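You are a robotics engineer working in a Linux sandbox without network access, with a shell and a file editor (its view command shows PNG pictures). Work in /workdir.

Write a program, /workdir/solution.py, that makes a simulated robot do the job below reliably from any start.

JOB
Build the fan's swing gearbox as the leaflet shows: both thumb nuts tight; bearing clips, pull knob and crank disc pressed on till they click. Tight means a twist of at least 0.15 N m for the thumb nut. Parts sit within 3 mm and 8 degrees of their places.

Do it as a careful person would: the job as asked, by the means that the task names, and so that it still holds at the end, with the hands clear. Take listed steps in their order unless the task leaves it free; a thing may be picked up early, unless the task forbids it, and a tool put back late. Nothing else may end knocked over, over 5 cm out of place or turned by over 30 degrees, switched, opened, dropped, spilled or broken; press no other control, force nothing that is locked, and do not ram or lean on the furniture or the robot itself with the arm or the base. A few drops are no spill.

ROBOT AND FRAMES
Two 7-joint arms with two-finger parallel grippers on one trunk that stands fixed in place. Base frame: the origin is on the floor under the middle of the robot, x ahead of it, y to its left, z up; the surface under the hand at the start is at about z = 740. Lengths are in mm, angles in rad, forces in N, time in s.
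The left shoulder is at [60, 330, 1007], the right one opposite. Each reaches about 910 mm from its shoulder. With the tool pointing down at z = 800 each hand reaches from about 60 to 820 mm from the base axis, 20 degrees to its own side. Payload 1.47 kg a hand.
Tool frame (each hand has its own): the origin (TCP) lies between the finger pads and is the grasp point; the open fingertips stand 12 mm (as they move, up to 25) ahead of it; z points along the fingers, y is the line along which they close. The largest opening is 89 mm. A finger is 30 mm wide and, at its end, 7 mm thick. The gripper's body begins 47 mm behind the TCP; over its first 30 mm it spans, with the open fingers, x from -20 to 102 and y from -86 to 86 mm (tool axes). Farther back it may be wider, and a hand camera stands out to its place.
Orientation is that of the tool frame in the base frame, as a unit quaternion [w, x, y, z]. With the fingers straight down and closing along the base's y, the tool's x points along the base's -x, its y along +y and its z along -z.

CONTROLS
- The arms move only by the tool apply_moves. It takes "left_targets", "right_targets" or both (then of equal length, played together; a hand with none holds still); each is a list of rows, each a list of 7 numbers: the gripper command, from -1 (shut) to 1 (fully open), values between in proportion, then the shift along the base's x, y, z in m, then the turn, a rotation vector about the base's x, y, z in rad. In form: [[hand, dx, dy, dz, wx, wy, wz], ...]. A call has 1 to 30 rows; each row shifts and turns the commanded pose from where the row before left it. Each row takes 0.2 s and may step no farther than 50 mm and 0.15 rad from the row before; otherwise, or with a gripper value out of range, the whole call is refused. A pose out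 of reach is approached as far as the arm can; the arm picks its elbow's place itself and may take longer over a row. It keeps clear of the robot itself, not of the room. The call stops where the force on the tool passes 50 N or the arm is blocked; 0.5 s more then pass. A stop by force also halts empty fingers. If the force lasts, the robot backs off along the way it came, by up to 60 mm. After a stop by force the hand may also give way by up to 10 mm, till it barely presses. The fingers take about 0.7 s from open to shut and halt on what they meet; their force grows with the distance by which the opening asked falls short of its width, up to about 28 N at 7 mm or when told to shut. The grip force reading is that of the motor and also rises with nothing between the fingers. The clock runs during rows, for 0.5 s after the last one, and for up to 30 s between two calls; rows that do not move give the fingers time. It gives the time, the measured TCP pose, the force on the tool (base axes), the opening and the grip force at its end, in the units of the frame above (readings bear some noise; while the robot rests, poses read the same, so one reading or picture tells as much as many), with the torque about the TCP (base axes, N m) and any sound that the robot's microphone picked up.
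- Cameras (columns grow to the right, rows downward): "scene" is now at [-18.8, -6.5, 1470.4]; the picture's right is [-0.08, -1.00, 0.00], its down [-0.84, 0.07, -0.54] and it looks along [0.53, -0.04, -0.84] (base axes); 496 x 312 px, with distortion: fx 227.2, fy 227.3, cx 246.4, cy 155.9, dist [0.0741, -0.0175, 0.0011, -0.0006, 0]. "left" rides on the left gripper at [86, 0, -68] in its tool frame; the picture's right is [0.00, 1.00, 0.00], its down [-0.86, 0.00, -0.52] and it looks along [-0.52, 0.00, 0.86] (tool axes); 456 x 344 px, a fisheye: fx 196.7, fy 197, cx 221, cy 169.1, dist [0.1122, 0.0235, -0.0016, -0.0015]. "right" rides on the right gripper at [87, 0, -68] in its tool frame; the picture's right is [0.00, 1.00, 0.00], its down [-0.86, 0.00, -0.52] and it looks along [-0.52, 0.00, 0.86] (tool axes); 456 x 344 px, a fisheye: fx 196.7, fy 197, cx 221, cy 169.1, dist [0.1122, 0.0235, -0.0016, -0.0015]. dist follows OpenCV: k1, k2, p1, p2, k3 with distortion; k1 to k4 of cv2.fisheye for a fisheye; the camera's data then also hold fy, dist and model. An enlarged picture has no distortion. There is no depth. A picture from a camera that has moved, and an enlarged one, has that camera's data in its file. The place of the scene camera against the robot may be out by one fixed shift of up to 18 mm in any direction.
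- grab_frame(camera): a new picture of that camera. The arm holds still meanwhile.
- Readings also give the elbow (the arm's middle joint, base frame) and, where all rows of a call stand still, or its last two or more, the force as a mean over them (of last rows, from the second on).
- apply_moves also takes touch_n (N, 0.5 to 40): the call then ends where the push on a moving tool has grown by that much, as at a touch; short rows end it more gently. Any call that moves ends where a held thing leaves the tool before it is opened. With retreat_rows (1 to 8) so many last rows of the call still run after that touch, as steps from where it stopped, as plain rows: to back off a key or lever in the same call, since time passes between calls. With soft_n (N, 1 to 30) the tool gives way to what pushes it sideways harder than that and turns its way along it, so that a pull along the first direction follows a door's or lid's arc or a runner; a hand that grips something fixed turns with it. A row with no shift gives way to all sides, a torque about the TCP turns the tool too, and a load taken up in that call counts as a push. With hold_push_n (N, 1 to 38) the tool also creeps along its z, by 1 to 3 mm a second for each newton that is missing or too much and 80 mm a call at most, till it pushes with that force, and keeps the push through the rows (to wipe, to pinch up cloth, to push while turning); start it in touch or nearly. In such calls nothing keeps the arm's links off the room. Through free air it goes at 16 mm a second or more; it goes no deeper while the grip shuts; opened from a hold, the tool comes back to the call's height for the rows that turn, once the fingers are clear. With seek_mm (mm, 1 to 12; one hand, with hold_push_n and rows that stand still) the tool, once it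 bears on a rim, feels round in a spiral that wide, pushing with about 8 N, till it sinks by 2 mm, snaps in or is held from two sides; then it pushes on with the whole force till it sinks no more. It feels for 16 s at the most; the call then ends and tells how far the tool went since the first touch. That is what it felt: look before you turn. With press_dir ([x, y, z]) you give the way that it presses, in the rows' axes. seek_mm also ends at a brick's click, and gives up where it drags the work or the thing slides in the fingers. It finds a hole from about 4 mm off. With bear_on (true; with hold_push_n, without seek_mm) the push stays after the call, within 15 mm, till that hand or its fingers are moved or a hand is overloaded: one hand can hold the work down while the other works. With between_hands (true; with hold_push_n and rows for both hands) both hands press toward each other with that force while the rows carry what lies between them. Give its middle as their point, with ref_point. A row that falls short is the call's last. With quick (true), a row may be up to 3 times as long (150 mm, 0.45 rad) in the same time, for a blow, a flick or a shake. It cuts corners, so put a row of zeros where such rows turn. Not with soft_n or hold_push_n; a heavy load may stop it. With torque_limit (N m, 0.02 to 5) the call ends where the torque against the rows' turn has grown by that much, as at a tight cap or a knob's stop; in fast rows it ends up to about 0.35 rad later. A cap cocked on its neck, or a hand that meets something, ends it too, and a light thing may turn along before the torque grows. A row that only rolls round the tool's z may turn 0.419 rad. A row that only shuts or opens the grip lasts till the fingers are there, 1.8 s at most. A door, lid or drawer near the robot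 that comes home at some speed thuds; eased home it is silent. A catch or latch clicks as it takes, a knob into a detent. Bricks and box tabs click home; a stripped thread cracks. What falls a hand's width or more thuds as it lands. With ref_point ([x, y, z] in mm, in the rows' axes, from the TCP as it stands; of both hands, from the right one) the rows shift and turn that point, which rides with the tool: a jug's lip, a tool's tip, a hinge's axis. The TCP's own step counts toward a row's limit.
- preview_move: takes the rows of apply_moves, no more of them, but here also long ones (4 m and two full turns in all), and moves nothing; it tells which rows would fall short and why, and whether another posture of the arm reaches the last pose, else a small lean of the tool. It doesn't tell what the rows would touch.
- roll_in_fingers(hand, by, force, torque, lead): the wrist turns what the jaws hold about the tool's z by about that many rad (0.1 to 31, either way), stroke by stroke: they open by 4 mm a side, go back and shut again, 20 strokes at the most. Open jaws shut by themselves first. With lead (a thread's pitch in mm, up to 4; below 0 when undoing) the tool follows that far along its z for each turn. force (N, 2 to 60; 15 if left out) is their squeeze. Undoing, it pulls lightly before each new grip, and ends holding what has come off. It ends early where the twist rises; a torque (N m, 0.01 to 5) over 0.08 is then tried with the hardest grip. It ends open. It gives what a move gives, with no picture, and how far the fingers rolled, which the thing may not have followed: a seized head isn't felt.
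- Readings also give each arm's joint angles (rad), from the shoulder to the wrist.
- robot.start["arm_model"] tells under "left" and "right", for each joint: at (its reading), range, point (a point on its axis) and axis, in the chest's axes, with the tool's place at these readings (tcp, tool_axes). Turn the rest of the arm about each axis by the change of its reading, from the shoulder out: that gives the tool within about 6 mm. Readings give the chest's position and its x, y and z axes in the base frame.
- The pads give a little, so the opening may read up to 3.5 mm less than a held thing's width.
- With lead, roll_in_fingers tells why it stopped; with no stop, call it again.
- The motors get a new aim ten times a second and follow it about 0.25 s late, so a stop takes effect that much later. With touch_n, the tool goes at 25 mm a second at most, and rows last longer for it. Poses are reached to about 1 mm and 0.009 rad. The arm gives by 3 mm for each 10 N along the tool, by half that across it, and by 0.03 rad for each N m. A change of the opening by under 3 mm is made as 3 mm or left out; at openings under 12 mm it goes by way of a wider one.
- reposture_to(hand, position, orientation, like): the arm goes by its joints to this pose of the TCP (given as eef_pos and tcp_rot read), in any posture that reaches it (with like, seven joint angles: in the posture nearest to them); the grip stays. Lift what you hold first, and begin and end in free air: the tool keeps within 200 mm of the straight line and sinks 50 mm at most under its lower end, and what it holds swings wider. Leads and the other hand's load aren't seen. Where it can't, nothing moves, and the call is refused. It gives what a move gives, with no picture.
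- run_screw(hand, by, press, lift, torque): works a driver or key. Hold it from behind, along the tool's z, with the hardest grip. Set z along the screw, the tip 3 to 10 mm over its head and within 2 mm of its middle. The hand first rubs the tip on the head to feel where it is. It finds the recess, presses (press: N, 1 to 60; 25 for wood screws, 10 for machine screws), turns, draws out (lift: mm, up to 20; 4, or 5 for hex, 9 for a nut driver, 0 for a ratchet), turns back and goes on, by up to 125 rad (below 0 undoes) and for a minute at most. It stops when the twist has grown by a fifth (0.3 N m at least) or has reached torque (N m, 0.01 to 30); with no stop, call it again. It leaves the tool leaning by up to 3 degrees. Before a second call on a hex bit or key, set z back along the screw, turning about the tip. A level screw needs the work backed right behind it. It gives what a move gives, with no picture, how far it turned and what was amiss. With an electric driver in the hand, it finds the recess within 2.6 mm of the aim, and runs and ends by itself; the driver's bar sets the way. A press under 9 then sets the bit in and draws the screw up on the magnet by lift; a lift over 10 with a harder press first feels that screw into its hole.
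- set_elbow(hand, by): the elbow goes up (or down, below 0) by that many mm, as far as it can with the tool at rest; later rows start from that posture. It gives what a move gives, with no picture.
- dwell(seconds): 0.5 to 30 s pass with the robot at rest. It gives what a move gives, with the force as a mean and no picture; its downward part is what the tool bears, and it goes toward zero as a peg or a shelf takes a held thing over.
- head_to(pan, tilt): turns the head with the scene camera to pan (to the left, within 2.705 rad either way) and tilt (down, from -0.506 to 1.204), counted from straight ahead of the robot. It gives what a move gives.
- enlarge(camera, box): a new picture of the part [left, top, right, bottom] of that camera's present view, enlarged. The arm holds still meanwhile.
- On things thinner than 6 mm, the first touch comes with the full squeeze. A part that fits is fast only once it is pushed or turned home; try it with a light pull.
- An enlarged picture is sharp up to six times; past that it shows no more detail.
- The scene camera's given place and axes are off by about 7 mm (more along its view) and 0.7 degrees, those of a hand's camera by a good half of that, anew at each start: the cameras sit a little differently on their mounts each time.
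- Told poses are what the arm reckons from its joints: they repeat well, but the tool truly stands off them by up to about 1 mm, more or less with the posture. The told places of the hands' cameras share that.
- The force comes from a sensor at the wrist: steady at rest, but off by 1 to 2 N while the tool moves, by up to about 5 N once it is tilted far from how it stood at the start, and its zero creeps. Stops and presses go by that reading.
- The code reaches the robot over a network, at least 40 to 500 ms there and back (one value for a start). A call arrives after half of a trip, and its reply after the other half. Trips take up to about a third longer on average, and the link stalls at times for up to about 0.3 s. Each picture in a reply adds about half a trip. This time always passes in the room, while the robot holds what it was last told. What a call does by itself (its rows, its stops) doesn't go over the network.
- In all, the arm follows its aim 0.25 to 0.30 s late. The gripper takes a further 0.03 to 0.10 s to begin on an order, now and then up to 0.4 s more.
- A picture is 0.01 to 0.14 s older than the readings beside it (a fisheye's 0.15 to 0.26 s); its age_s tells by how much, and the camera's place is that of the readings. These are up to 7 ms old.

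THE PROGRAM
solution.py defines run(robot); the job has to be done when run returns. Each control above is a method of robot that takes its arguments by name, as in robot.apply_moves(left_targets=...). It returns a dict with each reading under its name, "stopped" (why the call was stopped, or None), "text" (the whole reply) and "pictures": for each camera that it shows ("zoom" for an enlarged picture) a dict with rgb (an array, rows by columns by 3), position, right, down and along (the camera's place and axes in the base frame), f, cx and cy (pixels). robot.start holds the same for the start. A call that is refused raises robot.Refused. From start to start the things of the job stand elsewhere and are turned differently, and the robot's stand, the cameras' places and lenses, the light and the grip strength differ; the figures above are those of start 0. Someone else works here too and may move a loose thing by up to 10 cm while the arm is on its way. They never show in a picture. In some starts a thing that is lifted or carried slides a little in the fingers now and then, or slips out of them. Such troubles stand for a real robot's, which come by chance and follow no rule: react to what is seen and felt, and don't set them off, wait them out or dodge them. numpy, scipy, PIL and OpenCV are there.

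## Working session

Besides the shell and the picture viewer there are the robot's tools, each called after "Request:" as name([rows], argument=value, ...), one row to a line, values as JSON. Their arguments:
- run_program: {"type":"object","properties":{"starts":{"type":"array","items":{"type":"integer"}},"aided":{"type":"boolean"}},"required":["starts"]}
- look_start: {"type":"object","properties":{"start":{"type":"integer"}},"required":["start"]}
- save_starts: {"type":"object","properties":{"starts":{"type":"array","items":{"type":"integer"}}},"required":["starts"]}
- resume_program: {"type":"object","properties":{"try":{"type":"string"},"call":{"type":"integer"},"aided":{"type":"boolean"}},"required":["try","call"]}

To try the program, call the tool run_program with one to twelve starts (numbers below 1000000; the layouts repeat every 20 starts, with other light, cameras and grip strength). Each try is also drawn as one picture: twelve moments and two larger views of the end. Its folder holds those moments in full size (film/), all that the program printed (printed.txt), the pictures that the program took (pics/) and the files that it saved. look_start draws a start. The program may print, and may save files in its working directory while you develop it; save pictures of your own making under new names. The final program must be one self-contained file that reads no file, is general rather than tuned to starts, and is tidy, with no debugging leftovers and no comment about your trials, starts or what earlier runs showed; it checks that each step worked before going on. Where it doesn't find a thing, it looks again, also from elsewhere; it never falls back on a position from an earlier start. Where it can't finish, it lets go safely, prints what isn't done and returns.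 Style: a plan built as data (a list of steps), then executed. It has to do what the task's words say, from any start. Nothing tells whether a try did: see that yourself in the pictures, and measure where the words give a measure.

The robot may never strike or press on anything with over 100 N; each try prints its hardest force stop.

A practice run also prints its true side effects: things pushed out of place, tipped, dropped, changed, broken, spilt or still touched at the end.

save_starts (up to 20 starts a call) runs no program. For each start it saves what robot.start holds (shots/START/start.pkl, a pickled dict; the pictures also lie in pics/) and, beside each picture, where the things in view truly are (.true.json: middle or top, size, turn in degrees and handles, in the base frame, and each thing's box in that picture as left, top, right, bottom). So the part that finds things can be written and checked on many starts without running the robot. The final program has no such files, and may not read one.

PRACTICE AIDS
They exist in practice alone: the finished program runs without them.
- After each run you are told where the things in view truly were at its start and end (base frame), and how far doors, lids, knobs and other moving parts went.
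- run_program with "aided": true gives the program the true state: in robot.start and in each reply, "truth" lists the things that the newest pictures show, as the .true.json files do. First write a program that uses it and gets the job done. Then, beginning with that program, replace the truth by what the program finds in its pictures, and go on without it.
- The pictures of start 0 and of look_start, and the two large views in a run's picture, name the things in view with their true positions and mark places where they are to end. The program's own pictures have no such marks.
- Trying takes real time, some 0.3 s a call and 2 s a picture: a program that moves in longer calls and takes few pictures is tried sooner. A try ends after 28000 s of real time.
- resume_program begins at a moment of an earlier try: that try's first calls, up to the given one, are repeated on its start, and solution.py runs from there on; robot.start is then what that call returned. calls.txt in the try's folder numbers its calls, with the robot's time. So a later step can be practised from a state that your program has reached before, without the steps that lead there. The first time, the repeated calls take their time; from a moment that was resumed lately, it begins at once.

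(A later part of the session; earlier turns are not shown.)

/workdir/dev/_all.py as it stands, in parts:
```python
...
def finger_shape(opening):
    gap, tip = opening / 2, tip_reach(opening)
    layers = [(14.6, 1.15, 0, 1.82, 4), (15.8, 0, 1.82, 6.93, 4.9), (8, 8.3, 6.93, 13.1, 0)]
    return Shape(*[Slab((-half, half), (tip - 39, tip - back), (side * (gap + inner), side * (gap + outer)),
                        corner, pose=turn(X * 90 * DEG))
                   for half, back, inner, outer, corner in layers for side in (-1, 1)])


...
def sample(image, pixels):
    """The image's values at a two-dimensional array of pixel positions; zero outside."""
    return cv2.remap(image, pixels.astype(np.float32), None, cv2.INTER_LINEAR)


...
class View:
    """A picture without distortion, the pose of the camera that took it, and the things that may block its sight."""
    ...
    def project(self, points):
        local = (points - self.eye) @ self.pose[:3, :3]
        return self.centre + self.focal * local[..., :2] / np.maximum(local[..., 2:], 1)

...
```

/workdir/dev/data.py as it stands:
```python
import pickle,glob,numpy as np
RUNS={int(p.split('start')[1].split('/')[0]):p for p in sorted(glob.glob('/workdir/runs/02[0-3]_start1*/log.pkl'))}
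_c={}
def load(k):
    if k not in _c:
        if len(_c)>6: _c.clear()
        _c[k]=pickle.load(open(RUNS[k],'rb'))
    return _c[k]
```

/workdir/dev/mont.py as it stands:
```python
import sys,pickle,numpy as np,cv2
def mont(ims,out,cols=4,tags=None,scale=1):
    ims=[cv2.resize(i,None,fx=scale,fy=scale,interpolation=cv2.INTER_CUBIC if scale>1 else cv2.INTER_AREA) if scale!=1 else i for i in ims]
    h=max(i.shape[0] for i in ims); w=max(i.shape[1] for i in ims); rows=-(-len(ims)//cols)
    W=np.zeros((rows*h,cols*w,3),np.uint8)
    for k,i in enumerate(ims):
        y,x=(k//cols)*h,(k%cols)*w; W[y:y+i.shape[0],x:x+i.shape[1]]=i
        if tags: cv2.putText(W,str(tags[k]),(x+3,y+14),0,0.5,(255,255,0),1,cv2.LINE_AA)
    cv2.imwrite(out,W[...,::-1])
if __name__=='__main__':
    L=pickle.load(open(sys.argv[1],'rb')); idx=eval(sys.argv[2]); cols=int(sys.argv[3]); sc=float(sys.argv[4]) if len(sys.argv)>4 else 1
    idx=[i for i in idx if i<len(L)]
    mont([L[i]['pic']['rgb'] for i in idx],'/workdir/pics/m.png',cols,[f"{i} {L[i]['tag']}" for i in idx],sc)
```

View /workdir/pics/m.png

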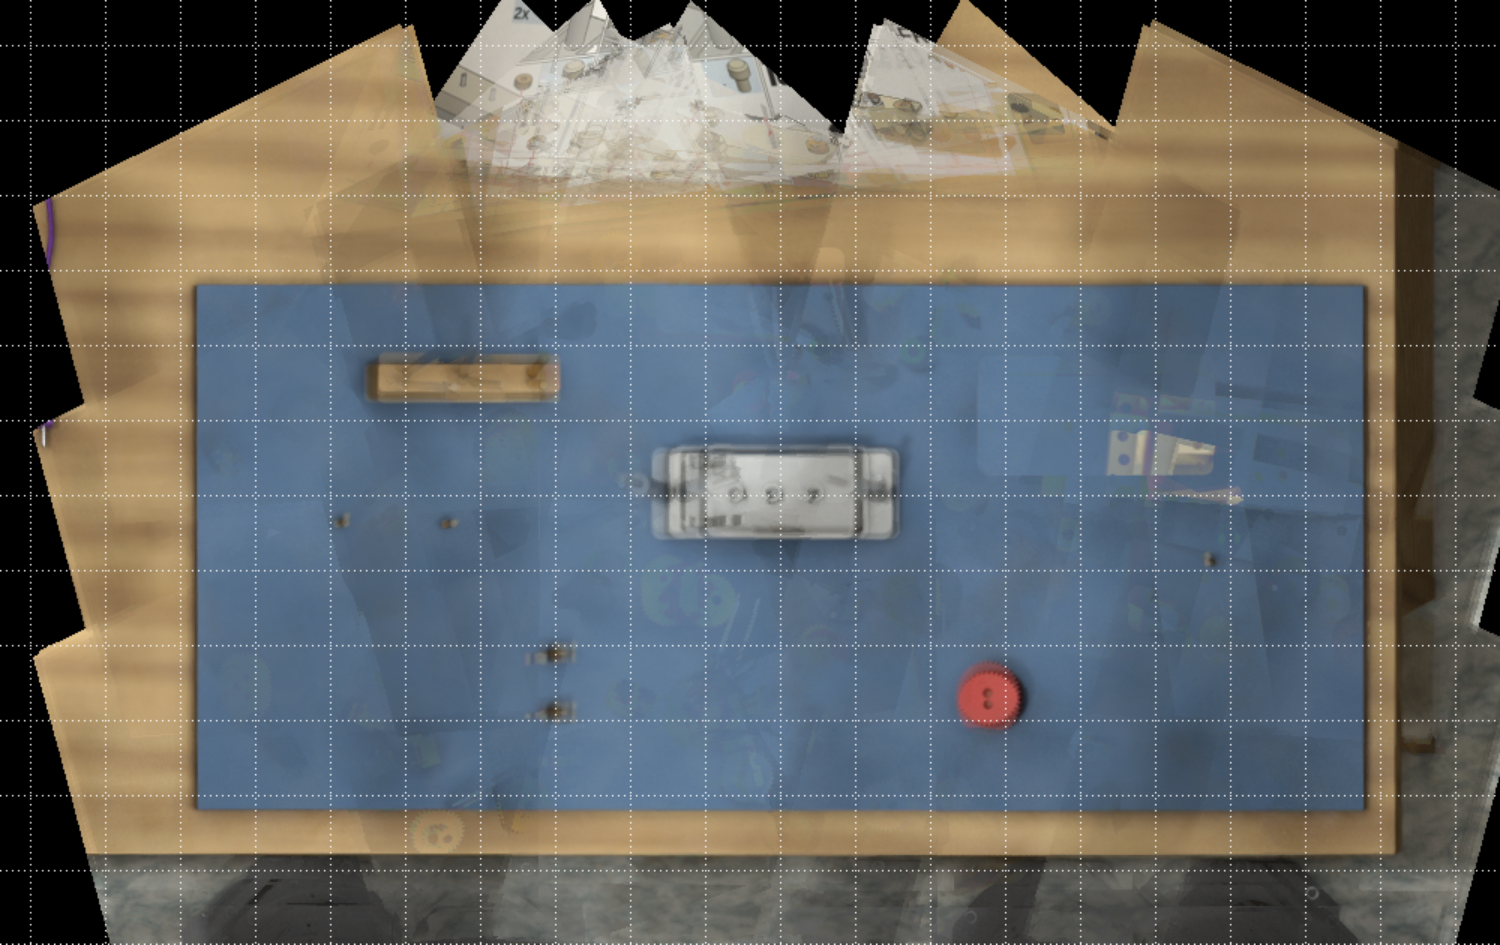

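```bash
cd /workdir/dev && cat > t.py <<'E'
from lib import *
import json
ims=[];tags=[]
M=np.stack(np.meshgrid(np.arange(330,-260,-2.),np.arange(450,-450,-2.),[0],indexing='ij'),-1)[:,:,0]
for k in range(20):
    S=pickle.load(open(f'../shots/{k}/start.pkl','rb')); p=S['pictures']['scene']
    T={}
    for f in glob.glob(f'/workdir/shots/{k}/**/*.true.json',recursive=True):
        d=json.load(open(f)); d=d if isinstance(d,list) else d.get('things',d)
        for t in d: T[t['name']]=t
    c=np.array(T['large red gear']['centre'])+[135,145,0] if 'large red gear' in T else np.array(T['gear case']['centre']); c[2]=742
    K=np.array([[p['f'],0,p['cx']],[0,p['fy'],p['cy']],[0,0,1]]); q=dict(p,rgb=cv2.undistort(p['rgb'],K,np.array(p['dist'])))
    v=View(q); im=sample(v.rgb,v.project(M+c)).astype(np.uint8)
    for x in (140,180,200,-210): im[(330-x)//2,::6]=(255,0,0)
    ims.append(im[:140]); tags.append(k)
mont(ims,'../pics/m.png',4,tags)
E
python3 t.py
```

```text
(no output)
```

View /workdir/pics/m.png

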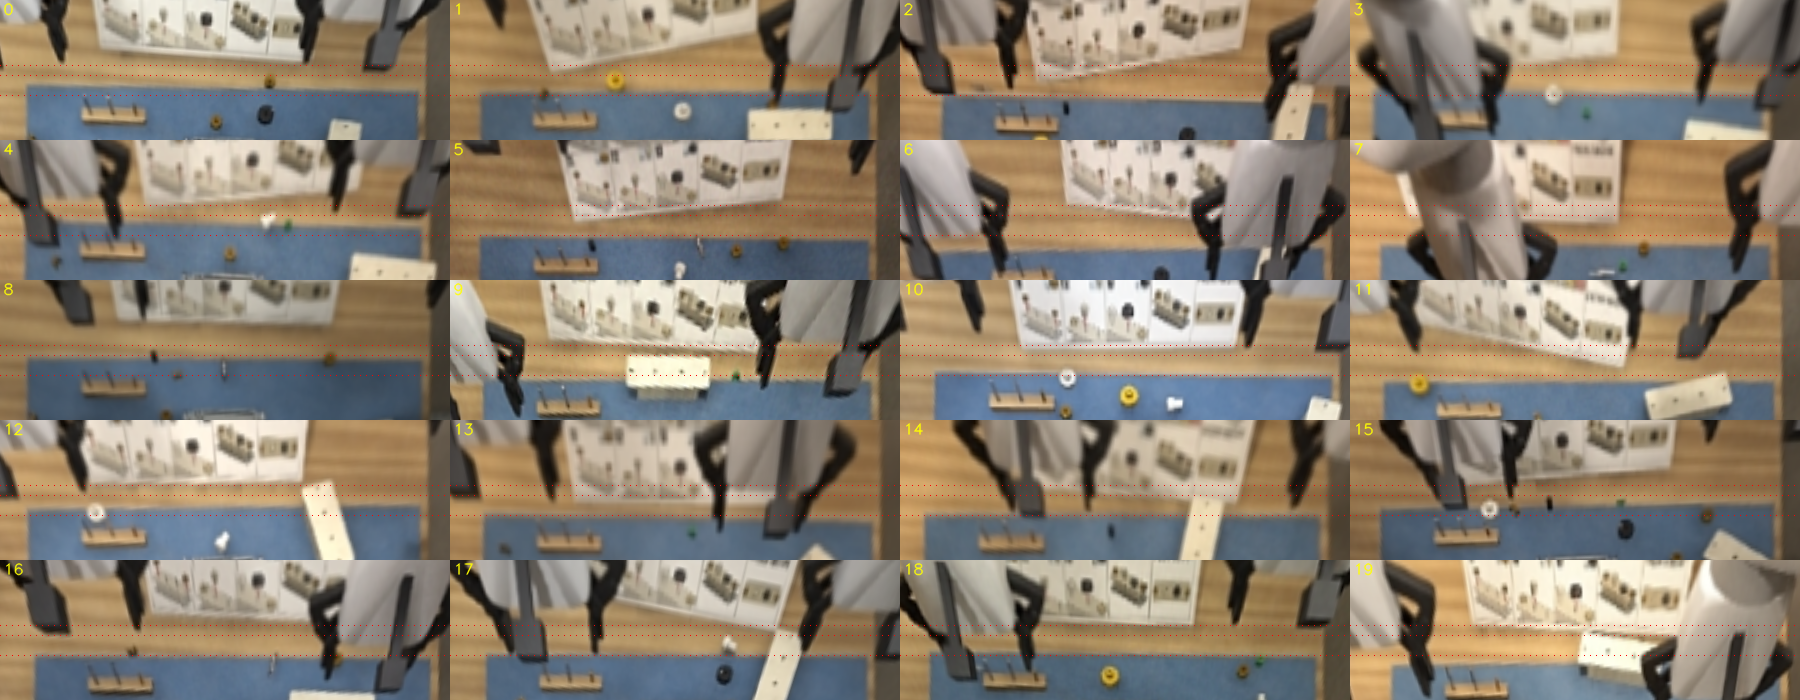

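```bash
cd /workdir
python3 - <<'E'
import pickle
S=pickle.load(open('/workdir/shots/0/start.pkl','rb'))
print(list(S.keys())); print({k:v for k,v in S['pictures']['left'].items() if k!='rgb'})
E
cat dev/e5.py dev/e6.py | head -60; grep -h -i "stopped\|heard" runs/01*/out.txt runs/01*/printed.txt | cut -c1-200 | sort | uniq | head -20
```

```text
['stopped', 'text', 'time_s', 'left_eef_pos', 'left_tcp_rot', 'left_ft_force', 'left_ft_torque', 'left_opening', 'left_gripper_force', 'left_joint angles', 'left_elbow', 'right_eef_pos', 'right_tcp_rot', 'right_ft_force', 'right_ft_torque', 'right_opening', 'right_gripper_force', 'right_joint angles', 'right_elbow', 'chest position', 'chest axes', 'head pan, tilt', 'pictures', 'arm_model']
{'position': array([ 374.6,  228.2, 1062.5]), 'right': array([2.8e-03, 1.0e+00, 2.0e-04]), 'down': array([ 0.8547, -0.0025,  0.5192]), 'along': array([ 0.5192, -0.0013, -0.8547]), 'f': 196.7, 'cx': 221.0, 'cy': 169.1, 'fy': 197.0, 'dist': array([ 0.1122,  0.0235, -0.0016, -0.0015]), 'model': 'fisheye', 'age_s': 0.19}
def run(robot):
    b=B(robot); h='right'; R=ori(90)
    try:
        b.go('left',[420,150,900],ori(-60)); b.go('left',[430,10,830],ori(-60,-25)); tr(b,'left',cp(25,0,45),['crank'],z=6)
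        b.go(h,cp(25.35,0,100)+X*.7,R,op=11); exact(b,h,cp(25.35,0,82)+X*.7,R); b.go(h,cp(25.35,0,72)+X*.7,step=1.5,touch_n=3); st(b,h,'touch')
        for f in (10,20,25,30,35,38):
            b.go(h,hold=3,hold_push_n=f); st(b,h,'push %d z=%.1f'%(f,b.pose(h)[0][2]-748-24.9-9.8)); tr(b,'left',cp(25,0,45),['crank','case'],z=6,tag='pushed')
            if 'click' in b.last['text']: say({k:v for k,v in b.last.items() if not k.startswith(('left','right','text'))})
        b.go(h,cp(25.35,0,110)); st(b,h,'up');tr(b,'left',cp(25,0,45),['crank','case'],z=6,tag='after');tr(b,h,cp(25,0,45),['crank','case'],z=3,tag='after')
    finally: b.save()
OUT=open('out.txt','w')
def say(*a): print(*a,file=OUT,flush=True)
np.set_printoptions(precision=2,suppress=True,linewidth=200)
def run(robot):
    H={s:Hand(robot,s) for s in ('left','right')}
    rng=np.random.default_rng(int(robot.start['left_eef_pos'][0]*10))
    for s,h in H.items():
        g=shift(carry(MIRROR[s],[400,-520,1000]))@attitude(MIRROR[s][1,1]*1.2); h.park=g
        h.follow(line(h.aim,g,40,h.sweep_to(g))); say('park',h.joints,posture(s,g))
    for s,h in H.items():
        n=0
        while n<12:
            p=[rng.uniform(230,600),rng.uniform(-420,150)*MIRROR[s][1,1],860]; yaw=rng.uniform(-np.pi,np.pi); t=rng.choice([-30,62,62,62])
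            g=shift(p)@attitude(yaw,t*DEG); st,q7=posture(s,g); v=shift(p)@attitude(yaw); sv,qv=posture(s,v)
            if max(st,sv)>1.5 or abs(q7-qv)>1.9 or carry(g,[[0,0,-285],[108,0,-80]])[:,0].max()>740: continue
            n+=1; h.follow(line(h.aim,v,35,h.sweep_to(v))); j0=h.joints
            r=h.note(robot.set_elbow(hand=s,by=200)); j1=h.joints; e1=norm(h.pose[:3,3]-p)
            h.follow(line(h.aim,g,35)); j2=h.joints; e2=norm(h.pose[:3,3]-p),norm(rotvec(h.pose@inverse(g)))*1000
            h.follow(line(h.aim,v,35))
            say(s[0],np.round(p),'yaw %.0f t %d strain %.2f qv %.2f q7 %.2f'%(yaw/DEG,t,st,qv,q7),j0[4:],j1[4:],'%.1f'%e1,j2,np.round(e2),h.joints[4:],'%.1f'%norm(h.pose[:3,3]-p))
        g=shift([520,0,860])@attitude(MIRROR[s][1,1]*np.pi/2); h.follow(line(h.aim,g,35,h.sweep_to(g)))
        E=[h.pose[:3,3]-g[:3,3]]
        for k in range(2): h.follow([h.aim]*3); E.append(h.pose[:3,3]-g[:3,3])
        say('wait',*E)
        if s=='right':
          rad=unit((g[:3,3]-h.shoulder)*[1,1,0]); tan=np.cross(Z,rad); M=np.array([rad,tan,Z])
          for d in M:
            E=[]
            for k in [1]*6+[-1]*8+[1]*2:
                h.follow([shift(d*.25*k)@h.aim]); E.append('%.2f:%s'%((h.aim[:3,3]-g[:3,3])@d,np.round(M@(h.pose[:3,3]-g[:3,3]),1)))
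            say('steps',*E)
        h.follow(line(h.aim,shift(Z*40)@h.aim,40)); h.follow(line(h.aim,h.park,40,h.sweep_to(h.park)))
STOP stopped in row 10 (left hand): the force on the tool changed by as much as was asked; the commanded pose now lies on the row's line, as far along as the tool got
STOP stopped in row 8 (left hand): the force on the tool changed by as much as was asked; the commanded pose now lies on the row's line, as far along as the tool got
STOP stopped in row 8 (right hand): the force on the tool changed by as much as was asked; the commanded pose now lies on the row's line, as far along as the tool got
STOP stopped in row 9 (left hand): the force on the tool changed by as much as was asked; the commanded pose now lies on the row's line, as far along as the tool got
['fingers rolled: 0.0', 'strokes: 0', 'stopped: the grip shut on nothing']
['fingers rolled: 0.524', 'strokes: 1', 'stopped: the grip shut on nothing']
push 25 z=41.8 t 482.7 p [490.9, -75.2, 824.5] F [-3.0, -4.2, 21.8] T [-0.1, 0.3, 0.06] o 10.7 g 1.5 | ['heard: snap']
roll z=34.6 t 292.9 p [486.5, -122.7, 811.1] F [-0.2, -0.1, 0.5] T [0.01, -0.02, 0.02] o 0.0 g 22.8 | ['fingers rolled: 0.524', 'strokes: 1', 'stopped: the grip shut on nothing']
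roll z=40.8 t 423.1 p [487.0, -121.6, 817.4] F [0.0, -0.3, 0.4] T [0.04, 0.0, -0.01] o 33.6 g 0.1 | ['fingers rolled: 18.117', 'strokes: 8', 'stopped: the twist at the wrist rose to the torque asked f
roll z=48.4 t 340.1 p [485.4, 23.5, 830.0] F [-0.1, -0.3, 0.5] T [0.03, -0.02, 0.0] o 0.0 g 22.9 | ['fingers rolled: 0.0', 'strokes: 0', 'stopped: the grip shut on nothing']
touch 1.3 t 98.8 p [487.2, -75.7, 814.9] F [0.7, 0.0, 0.5] T [-0.04, -0.02, 0.0] o 6.1 g 27.2 | stopped in row 10 (left hand): the force on the tool changed by as much as was asked; the commanded pose
touch 1.5 t 53.5 p [487.0, -24.3, 815.1] F [1.0, 0.2, 0.8] T [-0.01, -0.04, 0.01] o 6.1 g 27.3 | stopped in row 10 (left hand): the force on the tool changed by as much as was asked; the commanded pos
touch 1.6 t 75.1 p [487.1, -48.7, 795.2] F [1.3, -0.5, 0.6] T [-0.01, 0.0, 0.01] o 6.1 g 27.1 | stopped in row 9 (left hand): the force on the tool changed by as much as was asked; the commanded pose 
touch board 14.4 [440.6, -59.9, 772.7] [-0.1, 0.3, 0.5] 0.0 22.4 ["stopped in row 8 (right hand): the force on the tool changed by as much as was asked; the commanded pose now lies on the row's line, 
touch t 31.5 p [487.2, -3.9, 785.9] F [0.2, -0.2, 0.4] T [0.0, -0.03, -0.01] o 46.8 g 27.8 | stopped in row 8 (left hand): the force on the tool changed by as much as was asked; the commanded pose now
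touch t 477.2 p [488.1, -75.4, 825.5] F [0.0, -0.3, 0.8] T [0.02, -0.01, 0.0] o 10.7 g 0.0 | ["stopped in row 5 (right hand): the force on the tool changed by as much as was asked; the commanded pose 
touch z=10.1 (seat 9.7) t 136.9 p [487.0, -29.8, 792.2] F [0.0, 0.0, 0.7] T [-0.02, 0.02, -0.01] o 13.2 g 27.4 | ["stopped in row 27 (left hand): the force on the tool changed by as much as was asked;
touch z=10.2 (seat 9.7) t 163.2 p [487.3, -49.0, 800.4] F [0.2, -0.1, 0.4] T [-0.01, 0.02, 0.01] o 12.4 g 28.6 | ["stopped in row 17 (left hand): the force on the tool changed by as much as was asked;
touch z=10.4 (seat 9.7) t 191.2 p [487.1, -82.0, 790.0] F [0.3, 0.1, 0.3] T [-0.03, 0.02, 0.0] o 12.4 g 28.3 | ["stopped in row 27 (left hand): the force on the tool changed by as much as was asked; t
touch z=14.3 (seat 14.0) t 253.1 p [487.1, -49.3, 797.2] F [0.0, 0.0, 0.7] T [-0.05, -0.01, 0.0] o 59.2 g 27.9 | ["stopped in row 14 (right hand): the force on the tool changed by as much as was asked
```

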